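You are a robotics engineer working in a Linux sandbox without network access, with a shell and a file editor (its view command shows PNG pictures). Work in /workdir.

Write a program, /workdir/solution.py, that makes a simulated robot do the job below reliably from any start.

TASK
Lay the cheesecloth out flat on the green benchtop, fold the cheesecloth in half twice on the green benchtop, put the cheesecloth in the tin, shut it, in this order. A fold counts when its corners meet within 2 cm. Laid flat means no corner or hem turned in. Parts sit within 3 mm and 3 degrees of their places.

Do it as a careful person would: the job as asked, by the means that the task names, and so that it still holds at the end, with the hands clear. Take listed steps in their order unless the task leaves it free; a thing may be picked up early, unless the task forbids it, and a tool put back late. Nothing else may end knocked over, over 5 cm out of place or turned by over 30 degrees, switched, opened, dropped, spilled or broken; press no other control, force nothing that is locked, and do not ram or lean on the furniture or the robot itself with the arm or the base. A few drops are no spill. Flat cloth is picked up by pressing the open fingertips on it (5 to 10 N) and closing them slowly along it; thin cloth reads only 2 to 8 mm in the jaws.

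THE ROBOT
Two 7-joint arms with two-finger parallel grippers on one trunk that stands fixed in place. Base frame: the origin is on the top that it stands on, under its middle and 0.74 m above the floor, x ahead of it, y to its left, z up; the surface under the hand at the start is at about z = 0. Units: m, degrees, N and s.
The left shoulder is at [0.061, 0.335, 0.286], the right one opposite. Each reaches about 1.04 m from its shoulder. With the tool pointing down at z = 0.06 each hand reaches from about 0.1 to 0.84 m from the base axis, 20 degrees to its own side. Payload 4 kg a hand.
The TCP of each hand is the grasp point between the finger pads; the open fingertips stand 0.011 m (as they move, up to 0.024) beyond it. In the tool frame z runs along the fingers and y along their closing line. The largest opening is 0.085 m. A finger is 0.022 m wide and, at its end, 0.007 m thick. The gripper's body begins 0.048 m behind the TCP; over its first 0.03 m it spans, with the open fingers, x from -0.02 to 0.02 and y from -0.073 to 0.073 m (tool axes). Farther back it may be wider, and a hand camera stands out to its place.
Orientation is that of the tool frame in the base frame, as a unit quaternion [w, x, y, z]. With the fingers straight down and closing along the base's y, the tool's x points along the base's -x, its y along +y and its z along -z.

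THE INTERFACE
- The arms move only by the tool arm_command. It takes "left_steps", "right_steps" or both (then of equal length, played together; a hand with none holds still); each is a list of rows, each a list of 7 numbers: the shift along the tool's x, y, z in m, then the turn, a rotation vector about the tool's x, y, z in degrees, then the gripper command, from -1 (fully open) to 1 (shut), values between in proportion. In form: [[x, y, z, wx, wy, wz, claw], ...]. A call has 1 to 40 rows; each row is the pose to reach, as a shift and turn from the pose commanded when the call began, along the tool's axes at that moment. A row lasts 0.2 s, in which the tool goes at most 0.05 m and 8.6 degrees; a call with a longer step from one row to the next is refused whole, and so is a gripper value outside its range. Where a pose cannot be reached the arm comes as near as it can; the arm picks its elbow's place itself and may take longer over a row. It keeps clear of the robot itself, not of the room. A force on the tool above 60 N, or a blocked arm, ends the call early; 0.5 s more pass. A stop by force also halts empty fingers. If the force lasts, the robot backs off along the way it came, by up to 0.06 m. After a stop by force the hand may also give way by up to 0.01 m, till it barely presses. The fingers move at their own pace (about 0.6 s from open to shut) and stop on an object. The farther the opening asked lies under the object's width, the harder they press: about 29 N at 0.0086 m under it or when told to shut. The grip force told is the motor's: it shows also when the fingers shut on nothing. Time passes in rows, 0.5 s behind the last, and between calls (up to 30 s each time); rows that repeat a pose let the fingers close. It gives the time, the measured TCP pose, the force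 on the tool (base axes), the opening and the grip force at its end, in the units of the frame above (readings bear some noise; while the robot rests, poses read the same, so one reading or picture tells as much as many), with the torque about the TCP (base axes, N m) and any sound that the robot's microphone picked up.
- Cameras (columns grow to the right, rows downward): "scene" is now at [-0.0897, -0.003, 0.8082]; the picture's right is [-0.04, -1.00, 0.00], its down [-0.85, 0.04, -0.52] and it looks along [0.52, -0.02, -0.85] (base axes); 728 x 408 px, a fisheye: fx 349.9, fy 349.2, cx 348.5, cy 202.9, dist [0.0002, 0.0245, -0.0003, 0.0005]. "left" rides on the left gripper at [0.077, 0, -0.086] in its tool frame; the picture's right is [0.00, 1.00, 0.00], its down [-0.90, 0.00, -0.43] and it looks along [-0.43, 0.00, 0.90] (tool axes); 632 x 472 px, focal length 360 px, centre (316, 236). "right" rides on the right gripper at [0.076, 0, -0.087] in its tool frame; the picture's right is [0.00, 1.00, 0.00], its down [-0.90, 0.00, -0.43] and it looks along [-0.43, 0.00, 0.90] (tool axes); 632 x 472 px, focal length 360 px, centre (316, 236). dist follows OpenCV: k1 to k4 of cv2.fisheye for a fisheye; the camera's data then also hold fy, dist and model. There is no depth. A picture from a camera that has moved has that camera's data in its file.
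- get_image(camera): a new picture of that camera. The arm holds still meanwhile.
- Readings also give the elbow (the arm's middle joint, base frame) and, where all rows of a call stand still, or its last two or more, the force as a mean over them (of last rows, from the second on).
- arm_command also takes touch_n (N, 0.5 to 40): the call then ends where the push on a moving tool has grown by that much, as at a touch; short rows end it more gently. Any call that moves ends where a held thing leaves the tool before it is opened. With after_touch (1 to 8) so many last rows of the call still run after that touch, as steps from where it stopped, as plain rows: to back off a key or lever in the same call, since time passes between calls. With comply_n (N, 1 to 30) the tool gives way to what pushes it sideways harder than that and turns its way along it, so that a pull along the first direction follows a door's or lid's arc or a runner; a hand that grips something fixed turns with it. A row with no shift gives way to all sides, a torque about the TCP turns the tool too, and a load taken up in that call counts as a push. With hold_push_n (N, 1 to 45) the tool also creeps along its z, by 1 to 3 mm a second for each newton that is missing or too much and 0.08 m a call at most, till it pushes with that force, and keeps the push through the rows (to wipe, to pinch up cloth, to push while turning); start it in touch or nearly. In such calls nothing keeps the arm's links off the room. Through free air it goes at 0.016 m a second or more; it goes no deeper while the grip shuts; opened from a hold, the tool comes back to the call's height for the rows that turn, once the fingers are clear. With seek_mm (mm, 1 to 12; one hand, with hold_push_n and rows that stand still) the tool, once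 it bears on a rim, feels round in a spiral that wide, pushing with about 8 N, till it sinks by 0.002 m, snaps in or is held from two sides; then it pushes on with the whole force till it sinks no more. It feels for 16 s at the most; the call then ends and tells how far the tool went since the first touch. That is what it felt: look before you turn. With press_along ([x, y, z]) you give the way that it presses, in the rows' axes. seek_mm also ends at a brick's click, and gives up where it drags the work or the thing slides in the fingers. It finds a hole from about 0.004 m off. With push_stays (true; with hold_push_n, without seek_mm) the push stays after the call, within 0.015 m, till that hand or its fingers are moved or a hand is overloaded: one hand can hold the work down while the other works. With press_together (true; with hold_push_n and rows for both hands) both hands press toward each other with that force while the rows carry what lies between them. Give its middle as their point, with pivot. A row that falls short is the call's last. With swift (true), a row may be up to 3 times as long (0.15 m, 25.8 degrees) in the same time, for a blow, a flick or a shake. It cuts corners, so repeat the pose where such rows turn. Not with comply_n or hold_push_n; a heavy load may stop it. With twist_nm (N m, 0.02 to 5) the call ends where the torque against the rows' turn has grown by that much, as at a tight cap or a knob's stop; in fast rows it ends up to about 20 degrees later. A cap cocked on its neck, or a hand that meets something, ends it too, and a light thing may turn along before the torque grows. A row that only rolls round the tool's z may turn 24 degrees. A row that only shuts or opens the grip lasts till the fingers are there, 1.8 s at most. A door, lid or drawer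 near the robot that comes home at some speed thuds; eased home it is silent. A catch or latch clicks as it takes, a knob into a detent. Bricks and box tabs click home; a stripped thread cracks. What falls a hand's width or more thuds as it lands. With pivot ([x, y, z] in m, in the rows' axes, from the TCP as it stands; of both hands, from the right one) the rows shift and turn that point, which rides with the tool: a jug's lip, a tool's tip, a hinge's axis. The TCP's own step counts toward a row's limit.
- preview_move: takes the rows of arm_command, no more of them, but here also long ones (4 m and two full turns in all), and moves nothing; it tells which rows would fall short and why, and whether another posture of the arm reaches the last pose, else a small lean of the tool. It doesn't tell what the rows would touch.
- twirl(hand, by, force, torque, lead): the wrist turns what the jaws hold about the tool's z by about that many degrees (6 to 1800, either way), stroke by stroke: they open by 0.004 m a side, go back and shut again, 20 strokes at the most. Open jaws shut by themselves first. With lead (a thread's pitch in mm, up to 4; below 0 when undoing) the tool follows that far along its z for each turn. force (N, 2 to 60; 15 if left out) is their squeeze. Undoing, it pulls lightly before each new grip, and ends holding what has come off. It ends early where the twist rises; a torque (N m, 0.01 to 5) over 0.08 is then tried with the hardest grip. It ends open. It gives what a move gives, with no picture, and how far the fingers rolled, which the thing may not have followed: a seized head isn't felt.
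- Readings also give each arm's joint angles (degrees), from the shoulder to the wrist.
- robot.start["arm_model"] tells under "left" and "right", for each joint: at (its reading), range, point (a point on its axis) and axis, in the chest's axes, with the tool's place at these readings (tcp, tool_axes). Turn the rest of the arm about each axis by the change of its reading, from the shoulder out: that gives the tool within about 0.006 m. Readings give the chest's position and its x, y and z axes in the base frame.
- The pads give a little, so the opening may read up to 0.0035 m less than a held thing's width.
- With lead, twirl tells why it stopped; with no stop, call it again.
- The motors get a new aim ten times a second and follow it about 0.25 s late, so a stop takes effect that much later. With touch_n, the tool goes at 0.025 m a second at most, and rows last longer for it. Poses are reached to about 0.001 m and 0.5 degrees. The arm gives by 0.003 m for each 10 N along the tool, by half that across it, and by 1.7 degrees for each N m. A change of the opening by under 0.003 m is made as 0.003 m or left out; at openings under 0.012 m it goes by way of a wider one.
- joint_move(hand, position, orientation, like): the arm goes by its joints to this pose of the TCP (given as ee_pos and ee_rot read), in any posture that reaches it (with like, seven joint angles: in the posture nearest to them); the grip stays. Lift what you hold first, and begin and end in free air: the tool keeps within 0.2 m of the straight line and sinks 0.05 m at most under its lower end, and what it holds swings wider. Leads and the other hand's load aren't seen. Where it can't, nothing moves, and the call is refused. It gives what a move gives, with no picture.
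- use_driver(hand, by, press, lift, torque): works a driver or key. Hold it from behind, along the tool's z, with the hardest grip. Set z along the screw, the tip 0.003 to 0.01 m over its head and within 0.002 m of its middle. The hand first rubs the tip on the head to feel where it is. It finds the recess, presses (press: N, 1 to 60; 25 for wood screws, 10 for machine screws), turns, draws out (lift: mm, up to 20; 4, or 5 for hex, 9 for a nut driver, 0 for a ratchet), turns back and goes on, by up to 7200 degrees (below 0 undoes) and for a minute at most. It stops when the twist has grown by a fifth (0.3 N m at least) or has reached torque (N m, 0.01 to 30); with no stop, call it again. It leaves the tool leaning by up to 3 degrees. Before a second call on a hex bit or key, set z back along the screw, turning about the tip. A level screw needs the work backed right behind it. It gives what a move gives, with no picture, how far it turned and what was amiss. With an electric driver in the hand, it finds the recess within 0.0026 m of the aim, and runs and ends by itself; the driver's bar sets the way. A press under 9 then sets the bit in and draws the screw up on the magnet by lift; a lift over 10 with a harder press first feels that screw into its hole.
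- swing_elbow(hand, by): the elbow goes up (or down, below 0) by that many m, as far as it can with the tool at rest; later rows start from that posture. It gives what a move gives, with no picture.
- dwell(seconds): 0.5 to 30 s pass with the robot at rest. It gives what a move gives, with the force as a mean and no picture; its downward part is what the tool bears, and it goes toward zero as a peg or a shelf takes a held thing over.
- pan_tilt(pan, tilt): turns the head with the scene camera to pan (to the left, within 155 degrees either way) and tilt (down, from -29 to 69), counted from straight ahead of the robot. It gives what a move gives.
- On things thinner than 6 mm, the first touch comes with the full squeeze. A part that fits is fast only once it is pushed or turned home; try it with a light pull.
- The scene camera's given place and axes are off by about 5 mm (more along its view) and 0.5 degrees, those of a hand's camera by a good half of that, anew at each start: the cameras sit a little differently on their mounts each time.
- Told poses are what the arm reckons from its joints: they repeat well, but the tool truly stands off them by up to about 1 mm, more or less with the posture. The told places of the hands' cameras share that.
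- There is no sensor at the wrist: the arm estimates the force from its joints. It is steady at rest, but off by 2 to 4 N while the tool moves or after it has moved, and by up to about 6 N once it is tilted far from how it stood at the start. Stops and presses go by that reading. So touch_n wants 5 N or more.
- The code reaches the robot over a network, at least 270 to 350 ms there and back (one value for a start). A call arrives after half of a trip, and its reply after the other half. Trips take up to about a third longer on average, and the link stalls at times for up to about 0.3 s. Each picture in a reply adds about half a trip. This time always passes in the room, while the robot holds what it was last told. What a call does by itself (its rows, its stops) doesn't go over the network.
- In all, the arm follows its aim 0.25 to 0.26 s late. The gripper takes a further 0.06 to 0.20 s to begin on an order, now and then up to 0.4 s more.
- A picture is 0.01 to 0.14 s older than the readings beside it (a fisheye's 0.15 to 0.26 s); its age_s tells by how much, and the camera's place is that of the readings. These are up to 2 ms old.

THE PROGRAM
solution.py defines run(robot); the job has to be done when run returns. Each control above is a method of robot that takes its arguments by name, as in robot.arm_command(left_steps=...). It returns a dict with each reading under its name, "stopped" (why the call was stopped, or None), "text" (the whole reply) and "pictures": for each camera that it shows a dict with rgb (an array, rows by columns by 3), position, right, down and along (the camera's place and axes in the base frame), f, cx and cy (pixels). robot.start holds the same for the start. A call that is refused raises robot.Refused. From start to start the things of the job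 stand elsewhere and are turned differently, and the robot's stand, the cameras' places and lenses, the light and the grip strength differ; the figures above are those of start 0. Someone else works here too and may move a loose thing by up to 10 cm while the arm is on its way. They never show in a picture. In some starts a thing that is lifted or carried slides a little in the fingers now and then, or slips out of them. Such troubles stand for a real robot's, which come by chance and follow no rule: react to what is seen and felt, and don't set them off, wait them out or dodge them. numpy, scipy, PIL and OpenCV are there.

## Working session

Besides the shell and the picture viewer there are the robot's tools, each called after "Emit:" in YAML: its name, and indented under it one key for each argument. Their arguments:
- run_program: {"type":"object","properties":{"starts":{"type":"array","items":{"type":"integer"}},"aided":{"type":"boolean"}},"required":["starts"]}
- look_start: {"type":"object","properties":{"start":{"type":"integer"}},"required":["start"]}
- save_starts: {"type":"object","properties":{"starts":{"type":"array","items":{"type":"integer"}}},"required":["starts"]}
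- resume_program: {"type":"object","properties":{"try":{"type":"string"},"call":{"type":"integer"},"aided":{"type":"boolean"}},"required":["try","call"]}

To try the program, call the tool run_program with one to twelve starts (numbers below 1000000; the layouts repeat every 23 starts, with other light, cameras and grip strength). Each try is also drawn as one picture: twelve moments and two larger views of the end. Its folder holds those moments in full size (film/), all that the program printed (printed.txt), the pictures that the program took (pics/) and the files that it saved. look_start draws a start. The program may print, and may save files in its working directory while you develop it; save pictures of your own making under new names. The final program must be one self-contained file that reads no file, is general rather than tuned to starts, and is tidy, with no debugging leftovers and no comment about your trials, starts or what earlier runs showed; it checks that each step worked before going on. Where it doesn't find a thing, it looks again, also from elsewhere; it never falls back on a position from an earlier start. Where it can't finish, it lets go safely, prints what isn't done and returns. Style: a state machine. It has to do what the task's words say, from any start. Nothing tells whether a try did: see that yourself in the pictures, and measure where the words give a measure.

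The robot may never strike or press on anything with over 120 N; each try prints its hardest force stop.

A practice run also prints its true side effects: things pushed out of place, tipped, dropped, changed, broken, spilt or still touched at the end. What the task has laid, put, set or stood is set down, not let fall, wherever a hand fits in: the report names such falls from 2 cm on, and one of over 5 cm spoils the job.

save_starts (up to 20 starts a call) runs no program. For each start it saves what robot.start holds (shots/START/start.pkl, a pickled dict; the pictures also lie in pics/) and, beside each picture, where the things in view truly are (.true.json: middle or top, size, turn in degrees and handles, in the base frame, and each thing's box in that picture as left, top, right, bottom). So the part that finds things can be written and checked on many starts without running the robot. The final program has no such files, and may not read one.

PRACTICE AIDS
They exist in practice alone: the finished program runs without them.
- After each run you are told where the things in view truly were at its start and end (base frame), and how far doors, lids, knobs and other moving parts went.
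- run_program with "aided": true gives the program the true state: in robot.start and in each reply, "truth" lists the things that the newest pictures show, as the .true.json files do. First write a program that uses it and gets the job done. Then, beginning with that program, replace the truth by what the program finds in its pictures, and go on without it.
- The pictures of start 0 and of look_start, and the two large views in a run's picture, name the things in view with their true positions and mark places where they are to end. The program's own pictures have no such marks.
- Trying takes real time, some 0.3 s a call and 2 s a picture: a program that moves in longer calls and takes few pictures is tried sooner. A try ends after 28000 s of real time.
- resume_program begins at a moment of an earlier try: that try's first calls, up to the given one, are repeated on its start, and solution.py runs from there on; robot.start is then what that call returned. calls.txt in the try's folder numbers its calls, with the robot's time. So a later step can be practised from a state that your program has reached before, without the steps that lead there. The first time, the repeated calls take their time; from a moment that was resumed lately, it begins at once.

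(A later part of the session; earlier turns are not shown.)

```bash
            near_posts = max(ramp(length(place.point(-0.16, SIDE[hand] * 0.16) - SHOULDER[hand][:2]), 0.27, 0.1)
                             for hand in HANDS)
            if near_tin < 1:
                places.append((edge ** 2 + near_tin ** 2 + 0.3 * near_lid + abs(yaw) / 300, near_posts, place))
    best = None
    for room, _, place in sorted(places, key=lambda entry: entry[0] + entry[1] ** 2)[:120]:
        for run_up in (0.40, 0.365, 0.335):
            option = replace(place, run_up=run_up)
            costs = np.array(option.reach_costs())
            total = room + (costs ** 2).sum() + 10 * ramp(costs.max(), 0.9, 1.9) + 3 * (0.40 - run_up)
            if best is None or total < best[0]:
                best = total, option
            if costs[2::3].max() < 0.3:
                break
    if best is None:
        raise Stuck("there is no room to lay the cloth flat")
    return best[1]


def tip_pinches(hand, tip, sense, top_only):
    """The ways to pinch a tip. A square one is pinched across the hem that follows (sense 1) or precedes it."""
    turn = sense * max(0.0, 45 - max(0.0, abs(tip.opening - 90) - 10))
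    depth = 0.05 if top_only else 0.035 + 0.015 * ramp(tip.opening, 70, 40)
    anchor = tip.xy + depth * direction(tip.inward + 0.42 * turn)
    return pinches_at(hand, anchor, tip.inward + turn, top_only=top_only)


def hem_grips(cloth, place, eyes, top_only):
    """Two-handed grips on the tips that most likely end one hem, the best first.

    Each is its cost, the pinches, and the yaws in which the hands will lay the cloth.
    """
    tips = cloth.tips()[:8]
    reachable = {(hand, k, sense): [pinch for pinch in tip_pinches(hand, tip, sense, top_only)
                                    if pinch.cost < 1 and fingers_fit(pinch, eyes)]
                 for hand in HANDS for k, tip in enumerate(tips) for sense in (1, -1)}
    grips = []
    for first, second in itertools.permutations(range(len(tips)), 2):
        start, end = tips[first], tips[second]
        arc = (end.arc - start.arc) % cloth.girth
        passed = [tip.merit for tip in tips if 0 < (tip.arc - start.arc) % cloth.girth < arc]
        doubt = (2 - start.merit - end.merit + 0.8 * ramp(abs(arc - CLOTH), 0.02, 0.27) + 0.6 * max(passed + [0.0])
                 + ramp(length(end.xy - start.xy), CLOTH + 0.015, CLOTH + 0.08))
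        for turned_over in (False, True):
            left, right = (((first, 1), (second, -1)) if turned_over else ((second, -1), (first, 1)))
            options = [hem_grip(dict(zip(HANDS, pair)), place, turned_over)
                       for pair in itertools.product(reachable[("left", *left)], reachable[("right", *right)])]
            if any(options):
                cost, pinches, yaws = min(filter(None, options), key=lambda option: option[0])
                grips.append((doubt + cost, pinches, yaws))
    return sorted(grips, key=lambda grip: grip[0])


def hem_grip(pinches, place, turned_over):
    """The cost of lifting and laying the cloth with these pinches, or None where the arms cannot."""
    apart = pinches["left"].anchor - pinches["right"].anchor
    swing = abs(wrap(heading(apart) - place.yaw - 90))
    start = {hand: pinch.pose for hand, pinch in pinches.items()}
    if swing > 110 or crowding(start) > 1:
        return None
    inward = place.yaw if turned_over else place.yaw + 180
    yaws = {hand: pinch.pose.yaw + wrap(inward - pinch.inward) for hand, pinch in pinches.items()}
    ends = {hand: place.laying(hand, length(apart), yaws[hand], (LAYING[0], LAYING[-1])) for hand in HANDS}
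    hang = {hand: ends[hand][0][1] for hand in HANDS}
    costs = np.array([pinch.cost for pinch in pinches.values()] + [cost for hand in HANDS for cost, _ in ends[hand]]
                     + [max(crowding({hand: between(start[hand], hang[hand], share) for hand in HANDS})
                            for share in (0, 0.33, 0.67, 1))])
    return (0.4 * (costs ** 2).sum() + (swing / 180) ** 2, pinches, yaws) if costs.max() < 1 else None


def fold_grips(lifted, targets, spots, bite, eyes):
    """The cheapest pinches on the hem between the lifted corners, with the poses that lay it on the targets.

    Spots tells for each hand at what share of the hem it pinches. Returns the cost, the pinches
    and the poses, or None where the arms cannot do it.
    """
    across = unit(targets.mean(axis=0) - lifted.mean(axis=0))
    choices = []
    for hand, share in spots.items():
        anchor, goal = (ends[0] + share * (ends[1] - ends[0]) + sign * bite * across
                        for ends, sign in ((lifted, 1), (targets, -1)))
        choices.append([(hand, pinch, *eased(hand, Pose(goal, 0.0, pinch.pose.yaw, 0.0)))
                        for pinch in pinches_at(hand, anchor, heading(across), bite) if fingers_fit(pinch, eyes)])
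    options = []
    for choice in itertools.product(*choices):
        pinches, goals = {hand: pinch for hand, pinch, _, _ in choice}, {hand: goal for hand, _, _, goal in choice}
        costs = np.array([cost for _, pinch, end, _ in choice for cost in (pinch.cost, end)]
                         + [crowding({hand: pinch.pose for hand, pinch in pinches.items()}), crowding(goals)])
        if costs.max() < 1.05:
            options.append((float((costs ** 2).sum()), pinches, goals))
    return min(options, key=lambda option: option[0], default=None)


def knob_pose(centre, yaw, lean):
    """The open hand round the knob of a lid that lies on the benchtop, leaning toward its yaw."""
    return Pose(centre - direction(yaw) * 0.019 * math.sin(math.radians(lean)), 0.016 + abs(lean) * 0.0002,
                yaw, 0.075, direction(yaw) * lean)


def lid_grip(hand, lid, centre, yaw):
    """The cheapest grip that takes the lid to this centre and yaw: its cost, its first pose and its last."""
    options = []
    turn = wrap(yaw - lid.yaw, 90)
    for lean in (0, 10, -10, 20, -20):
        for grip_yaw in yaw_choices(hand, lid.centre, lid.yaw, 22.5):
            start, end = knob_pose(lid.centre, grip_yaw, lean), knob_pose(centre, grip_yaw + turn, lean)
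            cost = max(strain(hand, start), strain(hand, end)) + abs(lean) * 0.025
            options.append((cost + abs(grip_yaw - easiest_yaw(hand, lid.centre)) / 2000, start, end))
        if min(option[0] for option in options) < 0.25:
            break
    return min(options, key=lambda option: option[0])


def lid_spots(eyes, keep_clear):
    """Free places for the lid on the benchtop, each with a cost for being cramped, the nearest first."""
    spots = []
    bench_yaw = heading(eyes.bench[1] - eyes.bench[0])
    posts = [square(foot, 0.0, 0.1) for foot in (np.zeros(2), *(SHOULDER[hand][:2] for hand in HANDS))]
    for x, y in itertools.product(np.arange(0.0, 0.75, 0.025), np.arange(-0.7, 0.71, 0.025)):
        spot = replace(eyes.lid, centre=np.array([x, y]), yaw=bench_yaw, z=LID_PLATE, slope=(0.0, 0.0))
        edge = ramp(depth_inside(eyes.bench, spot.outline()).min(), 0.03, -0.02)
        if edge < 1:
            cramp = max([edge] + [ramp(clearance(spot.outline(), other), 0.06, 0.015) for other in
                                  (eyes.tin.outline(), *posts, *keep_clear)])
            if cramp < 1:
                spots.append((cramp ** 2, spot))
    return sorted(spots, key=lambda entry: entry[0] + length(entry[1].centre - eyes.lid.centre))
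EOF
cat > src/4_job.py <<'EOF'


# ---------------------------------------------------------------- the job

FLAT, HALF = (0.335, 0.368), (0.162, 0.186)
STEPS = ("lay the cloth flat", "fold it once", "fold it again", "put it in the tin", "shut the tin")


class Job:
    """The state machine: each state is a method that returns the next one, or None at the end."""

    VISITS = {"survey": 8, "make_room": 12, "inspect": 60, "spread": 24, "fold_once": 8, "fold_again": 8,
              "stow": 6, "check_tin": 12, "take_out": 5, "bring_lid": 14, "shut": 8, "check_lid": 10, "finish": 2}

    def __init__(self, robot):
        self.robot = robot
        self.arms = Arms(robot)
        self.eyes = Eyes(robot, self.arms)
        self.visits = Counter()
        self.done = 0
        self.folds = []
        self.place = self.cloth = self.corners = self.expected = None
        self.last_area, self.stalls = 0.0, 0

    def run(self):
        state = self.survey
        while state:
            name = state.__name__
            self.visits[name] += 1
            try:
                if self.visits[name] > self.VISITS[name]:
                    raise Stuck(f"'{name}' was tried too often")
                state = state()
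            except (Setback, self.robot.Refused) as trouble:
                print(f"{name}: {trouble}")
                self.let_go()
                state = self.survey if isinstance(trouble, Lost) or self.place is None else self.resume()
            except Stuck as trouble:
                self.let_go()
                print(f"Stopped, as {trouble}. Not done: {', '.join(STEPS[self.done:])}.")
                return

    def resume(self):
        return self.bring_lid if self.done >= 4 else self.inspect

    # ------------------------------------------------------------ states

    def survey(self):
        eyes = self.eyes
        eyes.survey()
        if self.done >= 4:
            return self.bring_lid
        self.cloth = eyes.search_cloth()
        if eyes.hand is None:
            eyes.calibrate()
        eyes.tin, _ = eyes.measure(eyes.tin, False, eyes.hand)
        self.place = choose_workplace(eyes)
        self.expected = (self.cloth.centre, self.place.yaw) if self.cloth else None
        return self.make_room

    def make_room(self):
        """Move the lid aside if it lies where the cloth is to be spread."""
        eyes, outline = self.eyes, self.place.outline()
        if clearance(outline, eyes.lid.outline()) > 0.035:
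            return self.inspect
        keep_clear = [square(self.place.centre, self.place.yaw, CLOTH + 0.05)]
        keep_clear += [bounding_rectangle(self.cloth.outline)] if self.cloth else []
        self.move_lid(keep_clear, to_hand=None)
        return self.make_room

    def inspect(self):
        """Look at the cloth and choose the step that its shape calls for."""
        cloth = self.cloth = self.look_at_cloth()
        if cloth is None:
            return self.check_tin
        shapes = ((FLAT, FLAT, self.fold_once), (FLAT, HALF, self.fold_again), (HALF, HALF, self.stow))
        for count, (long_side, short_side, state) in enumerate(shapes[:len(self.folds) + 1]):
            self.corners = cloth.shaped(long_side, short_side)
            if self.corners is not None and depth_inside(self.eyes.bench, self.corners).min() > 0:
                self.folds, self.done = self.folds[:count], count + 1
                self.last_area, self.stalls = 0.0, 0
                return state
        self.folds, self.done = [], 0
        return self.spread

    def spread(self):
        """Hang the cloth up by two tips and lay it down; tips that were hidden come out that way."""
        self.stalls = 0 if self.cloth.area > self.last_area + 0.008 else self.stalls + 1
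        self.last_area = max(self.last_area, self.cloth.area)
        top_only = self.stalls % 2 == 1 and self.cloth.area < 0.75 * CLOTH ** 2
        grips = hem_grips(self.cloth, self.place, self.eyes, top_only)
        self.expected = self.place.centre, self.place.yaw
        if not grips or self.stalls >= 5:
            self.last_area = 0.0
            self.pull_out(self.single_pinch(top_only))
        else:
            _, pinches, yaws = grips[min(self.stalls // 2, len(grips) - 1)]
            self.pinch(pinches)
            self.lay(yaws)
        return self.inspect

    def fold_once(self):
        """Both hands carry one hem over to the opposite one."""
        share = SIDE_MARGIN / CLOTH
        options = [(self.fold_option(k, dict(zip(hands, (share, 1 - share))), BITE), k)
                   for k in range(4) for hands in (HANDS, HANDS[::-1])]
        return self.fold([option for option, _ in options], 0.10, 0.006)

    def fold_again(self):
        """One hand carries a short side over to the other, toward the tin if it can."""
        options = [self.fold_option(k, {hand: 0.5}, 0.034) for k, (a, b) in enumerate(sides(self.corners))
                   if length(b - a) < 0.75 * CLOTH for hand in HANDS]
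        return self.fold(options, 0.05, 0.010)

    def stow(self):
        """Hang the packet up by a corner and draw it down into the tin, along the tin's diagonal."""
        eyes, arms, hand = self.eyes, self.arms, self.eyes.hand
        centre = self.corners.mean(axis=0)
        corner = max(self.corners, key=lambda point: STOW_SIGN * (point - centre) @ sum(self.folds))
        inward, half, bite = heading(centre - corner), CLOTH / 2 / math.sqrt(2), STOW_BITE
        options = []
        for pinch, k in itertools.product(pinches_at(hand, corner + bite * direction(inward), inward, bite), range(4)):
            way = eyes.tin.yaw + 45 + 90 * k
            turn = wrap(way + STOW_TURN - inward)
            path = [eased(hand, Pose(eyes.tin.centre + ahead * direction(way), z, pinch.pose.yaw + turn, 0.0), z < 0.1)
                    for ahead, z in ((0.01 - half, 0.30), (0.01 - half, 0.23), (0.05 - half, 0.16), (0.0, 0.087),
                                     (half - bite - 0.01, 0.03), (half - bite + 0.005, 0.014))]
            cost = pinch.cost ** 2 + max(cost for cost, _ in path) ** 2 + abs(turn) / 1000
            options.append((cost, pinch, [pose for _, pose in path], direction(way)))
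        _, pinch, path, way = min(options, key=lambda option: option[0])
        self.pinch({hand: pinch})
        held = arms.pose[hand].but(lean=(0.0, 0.0))
        self.carry(Leg({hand: held.shifted(0.04 * direction(inward), z=0.15)}, 0.02),
                   Leg({hand: eased(hand, held.shifted(0.1 * direction(inward), z=0.30), False)[1]}, 0.02),
                   Leg({hand: path[0]}, 0.025, arc=True), Leg({hand: path[0]}, rows=3))
        self.carry(*(Leg({hand: pose}, 0.015) for pose in path[1:]))
        self.release({hand: STOW_SWEEP * way}, 0.07)
        return self.check_tin

    def check_tin(self):
        """See whether the folded cloth lies inside the tin."""
        eyes = self.eyes
        eyes.tin, view = eyes.measure(eyes.tin, False, eyes.hand)
        self.cloth = find_cloth_in_tin(view, eyes.tin)
        outside = eyes.cloth_in(view, eyes.tin.centre, 0.22, 0.001)
        if self.cloth is None or outside is not None:
            self.expected = None
            return self.inspect
        if len(self.folds) == 2 and self.cloth.area > 0.8 * CLOTH ** 2 / 4:
            self.done = 4
            return self.bring_lid
        return self.take_out

    def take_out(self):
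        """The cloth lies in the tin, but not folded: back onto the benchtop with it."""
        self.folds, self.done, self.last_area = [], 0, 0.0
        hand, tin = self.eyes.hand, self.eyes.tin
        anchor = tin.centre + (self.cloth.centre - tin.centre) * min(1.0, 0.06 / length(self.cloth.centre - tin.centre))
        self.expected = self.place.centre, self.place.yaw
        self.pull_out((hand, min(pinches_at(hand, anchor, tin.yaw, top_only=True), key=lambda pinch: pinch.cost)))
        return self.inspect

    def bring_lid(self):
        """Where the hand at the tin does not reach the lid, the other hand brings it over."""
        eyes = self.eyes
        if lid_grip(eyes.hand, eyes.lid, eyes.tin.centre, eyes.tin.yaw)[0] < 0.6 + 0.1 * self.visits["bring_lid"]:
            return self.shut
        self.move_lid([], to_hand=eyes.hand)
        return self.bring_lid

    def shut(self):
        """Lower the lid into the tin. If it comes to rest on the rim, it goes back on the benchtop."""
        eyes, arms, hand = self.eyes, self.arms, self.eyes.hand
        eyes.tin, _ = eyes.measure(eyes.tin, False, hand)
        eyes.lid, _ = eyes.measure(eyes.lid, True, hand)
        cost, start, end = lid_grip(hand, eyes.lid, eyes.tin.centre, eyes.tin.yaw)
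        if cost > 1.5:
            return self.bring_lid
        start, end = self.grasp_lid(hand, start, end)
        above = start.z + TIN_RIM + 0.012
        self.carry(Leg({hand: start.but(z=above)}, 0.015), Leg({hand: end.but(z=above)}, 0.025, arc=True),
                   Leg({hand: end.but(z=above)}, rows=2))
        arms.move({hand: end.but(z=above - 0.006)})
        arms.move(Leg({hand: end.but(z=start.z + TIN_RIM - 0.025)}, 0.003), touch=10)
        if abs(arms.pose[hand].z - start.z - (TIN_RIM - LID_PLUG)) > 0.004:
            arms.lift([hand], above - arms.pose[hand].z)
            self.set_lid_down(hand, start, above)
            raise Setback("the lid did not go into the tin")
        self.open_and_rise([hand], 0.075, 0.1)
        eyes.lid = replace(eyes.tin, size=LID, z=TIN_RIM + LID_PLATE - LID_PLUG)
        return self.check_lid

    def check_lid(self):
        """See whether the lid sits level and in its place."""
        eyes = self.eyes
        eyes.lid, _ = eyes.measure(eyes.lid, True, eyes.hand)
        self.done = 5
        return self.finish

    def finish(self):
        self.arms.travel({hand: rest_pose(hand) for hand in HANDS}, within=0.1)
        print("Done: the cloth is folded twice and lies in the shut tin.")

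    # ------------------------------------------------------------ handling the cloth

    def look_at_cloth(self):
        """The cloth as a hand camera sees it from above, or None where it is not on the benchtop."""
        eyes, cloth = self.eyes, None
        for attempt in range(4):
            if self.expected is None:
                cloth = eyes.search_cloth()
                if cloth is None:
                    return None
                self.expected = cloth.centre, self.place.yaw
            centre, yaw = self.expected
            height = (0.6, 0.5, 0.42)[len(self.folds)] if attempt == 0 else 0.62
            view = eyes.look_down(centre, height, yaw, 180.0)
            if eyes.boxes_moved(view):
                raise Lost("the tin or the lid has moved")
            cloth = eyes.cloth_in(view, centre, 0.36, 0.001)
            if cloth and (cloth.whole or attempt >= 2):
                return cloth
            if cloth:
                a, b, c, _ = bounding_rectangle(cloth.outline)
                self.expected = (a + c) / 2, heading(min(b - a, c - b, key=length))
            else:
                self.expected = None
        return cloth

    def pinch(self, pinches):
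        """Press the open fingers on the cloth, close them along it, and make sure that they hold it."""
        arms = self.arms
        idle = {hand: rest_pose(hand) for hand in HANDS if hand not in pinches}
        arms.travel({**idle, **{hand: pinch.pose.but(z=0.065) for hand, pinch in pinches.items()}})
        arms.move({hand: pinch.pose.but(z=0.006) for hand, pinch in pinches.items()}, touch=12)
        if max(arms.pose[hand].z for hand in pinches) > 0.035:
            raise Setback("the fingers met something above the cloth")
        push = 7 if any(pinch.top_only for pinch in pinches.values()) else 14
        arms.send([arms.all(pinches)] * 4, hold_push_n=push)
        arms.send([{hand: arms.pose[hand].shifted((pinch.anchor - pinch.pose.xy) * share, gap=pinch.pose.gap * (1 - share))
                    for hand, pinch in pinches.items()} for share in (0.25, 0.5, 0.75, 1.0, 1.0)], hold_push_n=push)
        arms.lift(pinches, 0.02)
        if min(map(arms.opening, pinches)) < 0.001:
            raise Setback("the fingers closed on nothing")

    def carry(self, *legs):
        """Move with a load, which must stay in the fingers."""
        hands = {hand for leg in legs for hand in leg.poses}
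        while not self.arms.move(*legs, watch=True) or min(map(self.arms.opening, hands)) < 0.001:
            raise Setback("the load slipped out of the fingers")

    def release(self, sweeps, height=0.05):
        """Open the fingers and stroke the pleat that they held flat."""
        opened = self.arms.all(sweeps, gap=0.03)
        swept = {hand: opened[hand].shifted(sweep) for hand, sweep in sweeps.items()}
        self.arms.move(Leg(opened, rows=2), Leg(swept, 0.008), {hand: pose.but(z=height) for hand, pose in swept.items()})

    def lay(self, yaws):
        """Hang the held hem up, draw it straight, and lay the cloth down away from the robot."""
        arms = self.arms

        def poses(span, stage):
            return {hand: self.place.laying(hand, span, yaws[hand], [stage])[0][1] for hand in HANDS}

        def held_span():
            return length(arms.pose["left"].xy - arms.pose["right"].xy)

        span = held_span() - 0.008
        hang = poses(span, LAYING[0])
        self.carry(Leg({hand: between(arms.pose[hand], hang[hand], 0.15).but(z=0.13) for hand in HANDS}, 0.025),
                   Leg(hang, 0.03))
        if not arms.move(Leg(poses(CLOTH - 0.01, LAYING[0]), 0.004), touch=6):
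            span = held_span() - 0.006
        else:
            span = CLOTH - 0.01
        self.carry(Leg(poses(span, LAYING[0]), rows=2),
                   *(Leg(poses(span, stage), 0.025 if stage[0] else 0.01) for stage in LAYING[1:]))
        self.release({hand: 0.035 * direction(self.place.yaw) for hand in HANDS})

    def single_pinch(self, top_only):
        """The best tip for one hand alone, or else the middle of the cloth."""
        options = [(pinch.cost - tip.merit, hand, pinch) for tip in self.cloth.tips() for hand in HANDS
                   for pinch in tip_pinches(hand, tip, 0, top_only)]
        options += [(pinch.cost + 2, hand, pinch) for hand in HANDS for inward in (0, 90)
                    for pinch in pinches_at(hand, self.cloth.centre, inward, top_only=True)]
        options = [option for option in options if option[2].cost < 1.2 and fingers_fit(option[2], self.eyes)]
        if not options:
            raise Stuck("the cloth is out of reach")
        return min(options, key=lambda option: option[0])[1:]

    def pull_out(self, grip):
        """Hang the cloth up by one point and trail it over the workplace."""
        hand, pinch = grip
        self.pinch({hand: pinch})
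        middle = easiest_yaw(hand, self.place.centre)
        path = [pose for _, pose in self.place.laying(hand, 0.1, np.clip(pinch.pose.yaw, middle - 90, middle + 90))]
        self.carry(Leg({hand: eased(hand, self.arms.pose[hand].but(z=0.3, lean=(0.0, 0.0)), False)[1]}, 0.03),
                   Leg({hand: path[0]}, 0.03, arc=True), *(Leg({hand: pose}, 0.025) for pose in path[1:]))
        self.release({hand: 0.02 * direction(self.place.yaw)})

    def fold_option(self, side, spots, bite):
        """The cost of folding that side over, with the pinches, the goals and where the cloth will lie."""
        lifted, targets = self.corners[[side, (side + 1) % 4]], self.corners[[(side + 3) % 4, (side + 2) % 4]]
        grips = fold_grips(lifted, targets, spots, bite, self.eyes)
        if grips is None:
            return None
        cost, pinches, goals = grips
        centre = 0.25 * lifted.mean(axis=0) + 0.75 * targets.mean(axis=0)
        cost += 0.5 * abs(length(centre - SHOULDER[self.eyes.hand][:2]) - 0.45)
        return cost, pinches, goals, centre, unit(targets.mean(axis=0) - lifted.mean(axis=0)), bite

    def fold(self, options, height, rest):
        """Carry the pinched hem over in a low arc, and let it go at the height of the layers under it."""
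        if not any(options):
            self.folds, self.done = [], 0
            return self.spread
        _, pinches, goals, centre, across, bite = min(filter(None, options), key=lambda option: option[0])
        self.folds.append(across)
        self.expected = centre, heading(across)
        self.pinch(pinches)
        start = self.arms.all(pinches)
        self.carry(*(Leg({hand: between(start[hand], goals[hand], share).but(z=z) for hand in pinches}, step)
                     for share, z, step in ((0.03, 0.02, 0.01), (0.2, 0.7 * height, 0.02), (0.5, height, 0.02),
                                            (0.8, 0.6 * height, 0.02), (0.97, rest + 0.014, 0.02), (1.0, rest, 0.007))))
        self.release({hand: (bite + 0.008) * across for hand in pinches})
        return self.inspect

    # ------------------------------------------------------------ handling the lid

    def move_lid(self, keep_clear, to_hand):
        """Put the lid on a free spot, which to_hand must reach if it is given."""
        eyes = self.eyes

        def reach(hand, centre):
            return easiest(hand, knob_pose(centre, 0.0, 0), 45)[0]

        hands = [hand for hand in HANDS if reach(hand, eyes.lid.centre) < 1]
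        options = []
        for cramp, spot in lid_spots(eyes, keep_clear):
            for hand in hands:
                costs = [reach(hand, eyes.lid.centre), reach(hand, spot.centre)]
                costs += [1.5 * reach(to_hand, spot.centre)] if to_hand else []
                far = length(spot.centre - eyes.lid.centre)
                options += [(cramp + far + 2 * sum(cost ** 2 for cost in costs), hand, spot)] if max(costs) < 1 else []
            if len(options) > 60:
                break
        if not options:
            raise Stuck("the lid cannot be moved to a free spot")
        _, hand, spot = min(options, key=lambda option: option[0])
        eyes.lid, _ = eyes.measure(eyes.lid, True, hand)
        _, start, end = lid_grip(hand, eyes.lid, spot.centre, spot.yaw)
        swept = anticlockwise(cv2.convexHull(np.float32(np.vstack([eyes.lid.outline(), spot.outline()])))[:, 0])
        in_the_way = [eyes.tin.outline()] + ([bounding_rectangle(self.cloth.outline)] if self.done < 4 and self.cloth else [])
        start, end = self.grasp_lid(hand, start, end)
        above = start.z + (0.015 if min(clearance(swept, other) for other in in_the_way) > 0.01 else 0.075)
        self.carry(Leg({hand: start.but(z=above)}, 0.015))
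        eyes.lid = spot
        self.set_lid_down(hand, end, above)

    def grasp_lid(self, hand, start, end):
        """Close the hand on the knob; returns the two poses with the fingers shut."""
        arms = self.arms
        arms.travel({hand: start.but(z=TIN_RIM + 0.012)})
        if not arms.move({hand: start}, touch=8):
            raise Setback("the fingers met something at the knob")
        arms.move(Leg({hand: start.but(gap=KNOB + 0.01)}), Leg({hand: start.but(gap=0.0)}, rows=2))
        if abs(arms.opening(hand) - KNOB) > 0.004:
            raise Setback("the knob is not between the fingers")
        return start.but(gap=0.0), end.but(gap=0.0)

    def set_lid_down(self, hand, pose, above):
        self.carry(Leg({hand: pose.but(z=above)}, 0.025), Leg({hand: pose.but(z=pose.z + 0.012)}, 0.015))
        self.arms.move(Leg({hand: pose.but(z=pose.z - 0.002)}, 0.004), touch=8)
        self.open_and_rise([hand], 0.075, 0.1)

    # ------------------------------------------------------------ letting go

    def open_and_rise(self, hands, gap, by):
        self.arms.move(Leg(self.arms.all(hands, gap=gap), rows=2), within=1.0)
        self.arms.lift(hands, by)

    def let_go(self):
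        """Lower whatever the hands hold until it rests, open them and lift them clear."""
        arms = self.arms
        try:
            for hand in HANDS:
                if arms.gap[hand] == 0 and arms.opening(hand) > 0.001 and arms.pose[hand].z > 0.015:
                    arms.move({hand: arms.pose[hand].but(z=min(arms.pose[hand].z, 0.12))}, within=1.0)
                    arms.move({hand: arms.pose[hand].but(z=0.012)}, touch=8, within=1.0)
            for hand in HANDS:
                if arms.pose[hand].z < 0.13 or arms.gap[hand] == 0:
                    self.open_and_rise([hand], max(arms.gap[hand], arms.opening(hand) + 0.03), max(0.0, 0.13 - arms.pose[hand].z))
            arms.raise_elbows()
        except (Setback, self.robot.Refused) as trouble:
            print(f"letting go: {trouble}")


STOW_SIGN, STOW_BITE, STOW_TURN, STOW_SWEEP = 1, 0.05, 180, 0.02


def run(robot):
    Job(robot).run()
EOF
cat > dev/9_dev.py <<'EOF'


# ================================================================ development only
import os, time, traceback, json, pickle
_log = open("log.txt", "w")
def say(*a): print(*a, file=_log, flush=True)
def _r(a, n=3): return np.round(np.asarray(a, float), n).tolist()
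def claim(name):
    for i in range(1000):
        try: os.mkdir('/tmp/claim_%s_%d' % (name, i)); return i
        except FileExistsError: pass
class Spy:
    def __init__(s, robot): s.r = robot; s.start = robot.start; s.Refused = robot.Refused; s.truth = {}; s.t = 0; s.n = 0; s.keep(robot.start)
    def keep(s, r):
        s.t = r.get("t", s.t)
        for a in r.get("truth", []) or []: s.truth[a["name"]] = a
    def __getattr__(s, name):
        def call(**k):
            r = getattr(s.r, name)(**k); s.keep(r); s.n += 1
            if name == "arm_command":
                hs = [h for h in HANDS if h + "_steps" in k]
                say("    #%d t=%.1f rows=%d" % (s.n, r["t"], len(k[hs[0] + "_steps"])), {a: b for a, b in k.items() if "steps" not in a} or "", (r["stopped"] or "")[:70],
                    *[(h[0], _r(r[h + "_ee_pos"]), _r(r[h + "_force"], 0), r[h + "_opening"]) for h in hs])
            else: say("    #%d" % s.n, name, k)
            return r
        return call
def cloth_truth():
    c = SPY.truth.get("cheesecloth")
    return c and {k: c.get(k) for k in ("own_corners", "lies_open", "top_z")}
def wrap_method(cls, name, before=None, after=None):
    old = getattr(cls, name)
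    def new(self, *a, **k):
        if before: before(self, *a, **k)
        r = old(self, *a, **k)
        if after: after(self, r, *a, **k)
        return r
    new.__name__ = name; setattr(cls, name, new)
_shots = [0]
def draw_cloth(cloth, tag, marks=()):
    im = np.exp(np.dstack([cloth.seen.light + cloth.seen.not_red - cloth.seen.not_blue, cloth.seen.light + cloth.seen.not_red + 0.27, cloth.seen.light])) * 90
    im = np.ascontiguousarray(np.uint8(np.clip(im * cloth.seen.valid[..., None], 0, 255))); g = cloth.grid
    pt = lambda p: tuple(map(int, g.cells(p)))
    for t in cloth.tips()[:8]: cv2.circle(im, pt(t.xy), int(4 + 8 * max(0, t.merit)), (0, 255, 255), 1)
    c = cloth_truth()
    for p in (c["own_corners"] if c else []): cv2.drawMarker(im, pt(p[:2]), (0, 0, 255), cv2.MARKER_CROSS, 9, 1)
    for h, p in marks:
        d = direction(p.inward) * p.pose.gap / 2; cv2.line(im, pt(p.pose.xy - d), pt(p.pose.xy + d), (255, 0, 0) if h == "left" else (255, 255, 0), 3)
    im = np.ascontiguousarray(im[::-1, ::-1].transpose(1, 0, 2)); k = (len(im) - 560) // 2
    cv2.imwrite("v%02d_%s.png" % (_shots[0], tag), im[k:-k, k:-k] if k > 0 else im)
def describe(cloth):
    try:
        q = cloth.corners()
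        say("  SHAPE area %.4f whole %s sides %s blunt %s wavy %.4f creases %d corners %s" % (cloth.area, cloth.whole, _r([length(b - a) for a, b in sides(q)], 4), _r(cloth.blunting(q)), cloth.waviness(q), len(cloth.creases(0.006)), _r(q)))
    except Exception as e: say("  SHAPE area %.4f" % cloth.area, e)
    say("  TRUE", json.dumps(cloth_truth()))
def after_look(job, cloth):
    _shots[0] += 1
    if cloth: describe(cloth); draw_cloth(cloth, "cloth")
def after_measure(eyes, r, box, is_lid, hand):
    b = r[0]; t = SPY.truth.get("blue tin lid" if is_lid else "tin")
    say("  BOX", "lid" if is_lid else "tin", hand, _r(b.centre, 4), "z %.4f tilt %.2f" % (b.z, b.tilt()), t and ("err", _r((b.centre - t["centre"][:2]) * 1000, 1), round(wrap(b.yaw - t["yaw"], 90), 2), "true", t["centre"], t.get("tilt")))
def after_tin(job, r):
    _shots[0] += 1
    if job.cloth: describe(job.cloth); draw_cloth(job.cloth, "tin")
for _n in Job.VISITS: wrap_method(Job, _n, before=lambda job, _n=_n: say("STATE", _n, "t=%.1f" % SPY.t, "real=%.0f" % (time.time() - T0)))
wrap_method(Job, "look_at_cloth", after=after_look)
wrap_method(Job, "check_tin", after=after_tin)
wrap_method(Job, "pinch", before=lambda job, p: (draw_cloth(job.cloth, "cloth", p.items()), say("  PINCH", [(h, _r(x.anchor), round(x.inward), round(x.pose.yaw), _r(x.pose.lean, 0), round(x.cost, 2), x.top_only) for h, x in p.items()])))
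wrap_method(Job, "release", before=lambda job, *a: say("  HELD", json.dumps(cloth_truth())))
wrap_method(Job, "survey", after=lambda job, r: say("  PLACE", job.place, "bench", _r(job.eyes.bench), "mount", {h: _r(m, 4) for h, m in job.eyes.mount.items()}, "lid", job.eyes.lid, SPY.truth.get("green benchtop")))
wrap_method(Eyes, "measure", after=after_measure)
_print = print
def print(*a, **k):
    if "file" not in k: say("PRINT", *a)
    else: _print(*a, **k)
def run(robot):
    global SPY, T0
    SPY, T0 = Spy(robot), time.time()
    exec(open("/workdir/dev/variant.py").read(), globals())
    try: Job(SPY).run()
    except Exception: say("CRASH", traceback.format_exc())
    say("END t=%.1f real=%.0f" % (SPY.t, time.time() - T0), json.dumps(cloth_truth()), SPY.truth.get("blue tin lid"), SPY.truth.get("tin"))
EOF
echo "pass" > dev/variant.py
cat > dev/build.sh <<'EOF'
#!/bin/bash
cd /workdir; if [ "$1" = final ]; then cat src/[1-4]_*.py > solution.py; else cat src/[1-4]_*.py dev/9_dev.py > solution.py; fi; python3 -m py_compile solution.py && wc -l solution.py
EOF
chmod +x dev/build.sh; dev/build.sh
cat > dev/t5.py <<'EOF'
import sys, pickle, json, time, glob
for f in sorted(glob.glob('/workdir/src/[1-4]_*.py')): exec(compile(open(f).read(),f,'exec'))
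class R: pass
for i in map(int,sys.argv[1:]):
    t={a['name']:a for a in json.load(open(f'/workdir/shots/{i}/pics/000_scene.true.json'))['things']}
    r=R(); r.start=pickle.load(open(f'/workdir/shots/{i}/start.pkl','rb')); A=Arms(r)
    v=View(r.start['pictures']['scene'],None,np.vstack([POST_BALLS[POST_BALLS[:,2]<0.33],A.balls('left'),A.balls('right')]),False)
    e=R(); e.bench=find_bench(v); e.tin=Box(np.array(t['tin']['centre'][:2]),t['tin']['yaw'],TIN,TIN_RIM); e.lid=Box(np.array(t['blue tin lid']['centre'][:2]),t['blue tin lid']['yaw'],LID,LID_PLATE)
    s=search_box(v,False,e.bench.mean(0),0.65,0.022)
    t0=time.time(); p=choose_workplace(e); dt=time.time()-t0
    print(i,s and np.round(s.centre-e.tin.centre,2),p.centre.round(2),p.yaw,p.run_up,np.round(p.reach_costs(),2),'edge %.3f tin %.3f lid %.3f'%(depth_inside(e.bench,p.outline()).min(),clearance(p.outline(),e.tin.outline()),clearance(p.outline(),e.lid.outline())),round(dt,1))
EOF
python3 dev/t5.py $(seq 0 22)
```

```text
1542 solution.py
0 [0.02 0.  ] [ 0.36 -0.18] 30.0 0.4 [0.   0.   0.   0.15 0.   0.08] edge 0.046 tin 0.091 lid -0.185 4.7
1 [0.03 0.01] [ 0.43 -0.06] 0.0 0.4 [0.   0.   0.   0.22 0.   0.19] edge 0.039 tin 0.086 lid -0.044 4.1
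2 [-0.   -0.02] [ 0.31 -0.  ] 0.0 0.365 [0.26 0.   0.15 0.26 0.   0.15] edge 0.035 tin 0.228 lid -0.223 5.4
3 [0.02 0.01] [0.36 0.06] -45.0 0.4 [0.   0.   0.   0.08 0.   0.  ] edge 0.043 tin 0.086 lid -0.083 5.6
4 [0.03 0.  ] [ 0.43 -0.02] 0.0 0.4 [0.   0.   0.   0.08 0.   0.1 ] edge 0.039 tin 0.079 lid -0.016 3.4
5 [0.02 0.01] [ 0.31 -0.18] 30.0 0.4 [0.   0.   0.   0.22 0.   0.18] edge 0.035 tin 0.129 lid -0.216 5.2
6 [0.01 0.01] [ 0.34 -0.18] 30.0 0.4 [0.   0.   0.   0.15 0.   0.15] edge 0.049 tin 0.106 lid -0.145 4.5
7 [0.03 0.  ] [ 0.28 -0.18] 30.0 0.4 [0.19 0.   0.   0.3  0.   0.37] edge 0.029 tin 0.126 lid -0.129 5.9
8 [0.02 0.02] [0.31 0.08] -45.0 0.4 [0.09 0.   0.11 0.22 0.   0.  ] edge 0.087 tin 0.076 lid -0.113 6.3
9 [0.01 0.  ] [ 0.34 -0.18] 30.0 0.4 [0.   0.   0.   0.15 0.   0.15] edge 0.041 tin 0.129 lid -0.087 4.6
10 [0.05 0.02] [0.34 0.1 ] -45.0 0.4 [0. 0. 0. 0. 0. 0.] edge 0.102 tin 0.091 lid -0.025 7.1
11 [ 0.03 -0.  ] [ 0.42 -0.  ] 0.0 0.4 [0.08 0.   0.08 0.08 0.   0.08] edge 0.051 tin 0.117 lid -0.020 3.7
12 [0.01 0.  ] [ 0.42 -0.04] 0.0 0.4 [0.   0.   0.   0.18 0.   0.15] edge 0.039 tin 0.074 lid -0.006 3.7
13 [ 0.02 -0.01] [0.34 0.18] -30.0 0.4 [0.15 0.   0.15 0.   0.   0.  ] edge 0.044 tin 0.096 lid -0.185 4.5
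14 [0.01 0.01] [ 0.37 -0.06] -15.0 0.4 [0.   0.   0.08 0.22 0.   0.15] edge 0.060 tin 0.075 lid 0.064 2.9
15 [0.01 0.02] [ 0.37 -0.06] -15.0 0.4 [0.   0.   0.08 0.22 0.   0.15] edge 0.044 tin 0.090 lid -0.075 4.8
16 [ 0.01 -0.  ] [ 0.42 -0.04] 0.0 0.4 [0.   0.   0.   0.18 0.   0.15] edge 0.034 tin 0.077 lid 0.081 5.0
17 [0.02 0.03] [ 0.36 -0.18] 30.0 0.4 [0.   0.   0.   0.15 0.   0.08] edge 0.050 tin 0.110 lid -0.090 2.5
18 [0.01 0.  ] [ 0.34 -0.18] 30.0 0.4 [0.   0.   0.   0.15 0.   0.15] edge 0.045 tin 0.156 lid -0.158 3.4
19 [-0.02  0.01] [ 0.4  -0.02] 0.0 0.4 [0.08 0.   0.08 0.15 0.   0.15] edge 0.045 tin 0.095 lid 0.074 4.5
20 [0.02 0.01] [ 0.42 -0.06] 0.0 0.4 [0.   0.   0.   0.22 0.   0.29] edge 0.046 tin 0.070 lid 0.068 5.1
21 [0.01 0.01] [ 0.34 -0.18] 30.0 0.4 [0.   0.   0.   0.15 0.   0.15] edge 0.049 tin 0.124 lid -0.140 3.7
22 [ 0.01 -0.  ] [ 0.34 -0.18] 30.0 0.4 [0.   0.   0.   0.15 0.   0.15] edge 0.049 tin 0.132 lid -0.226 5.0
```

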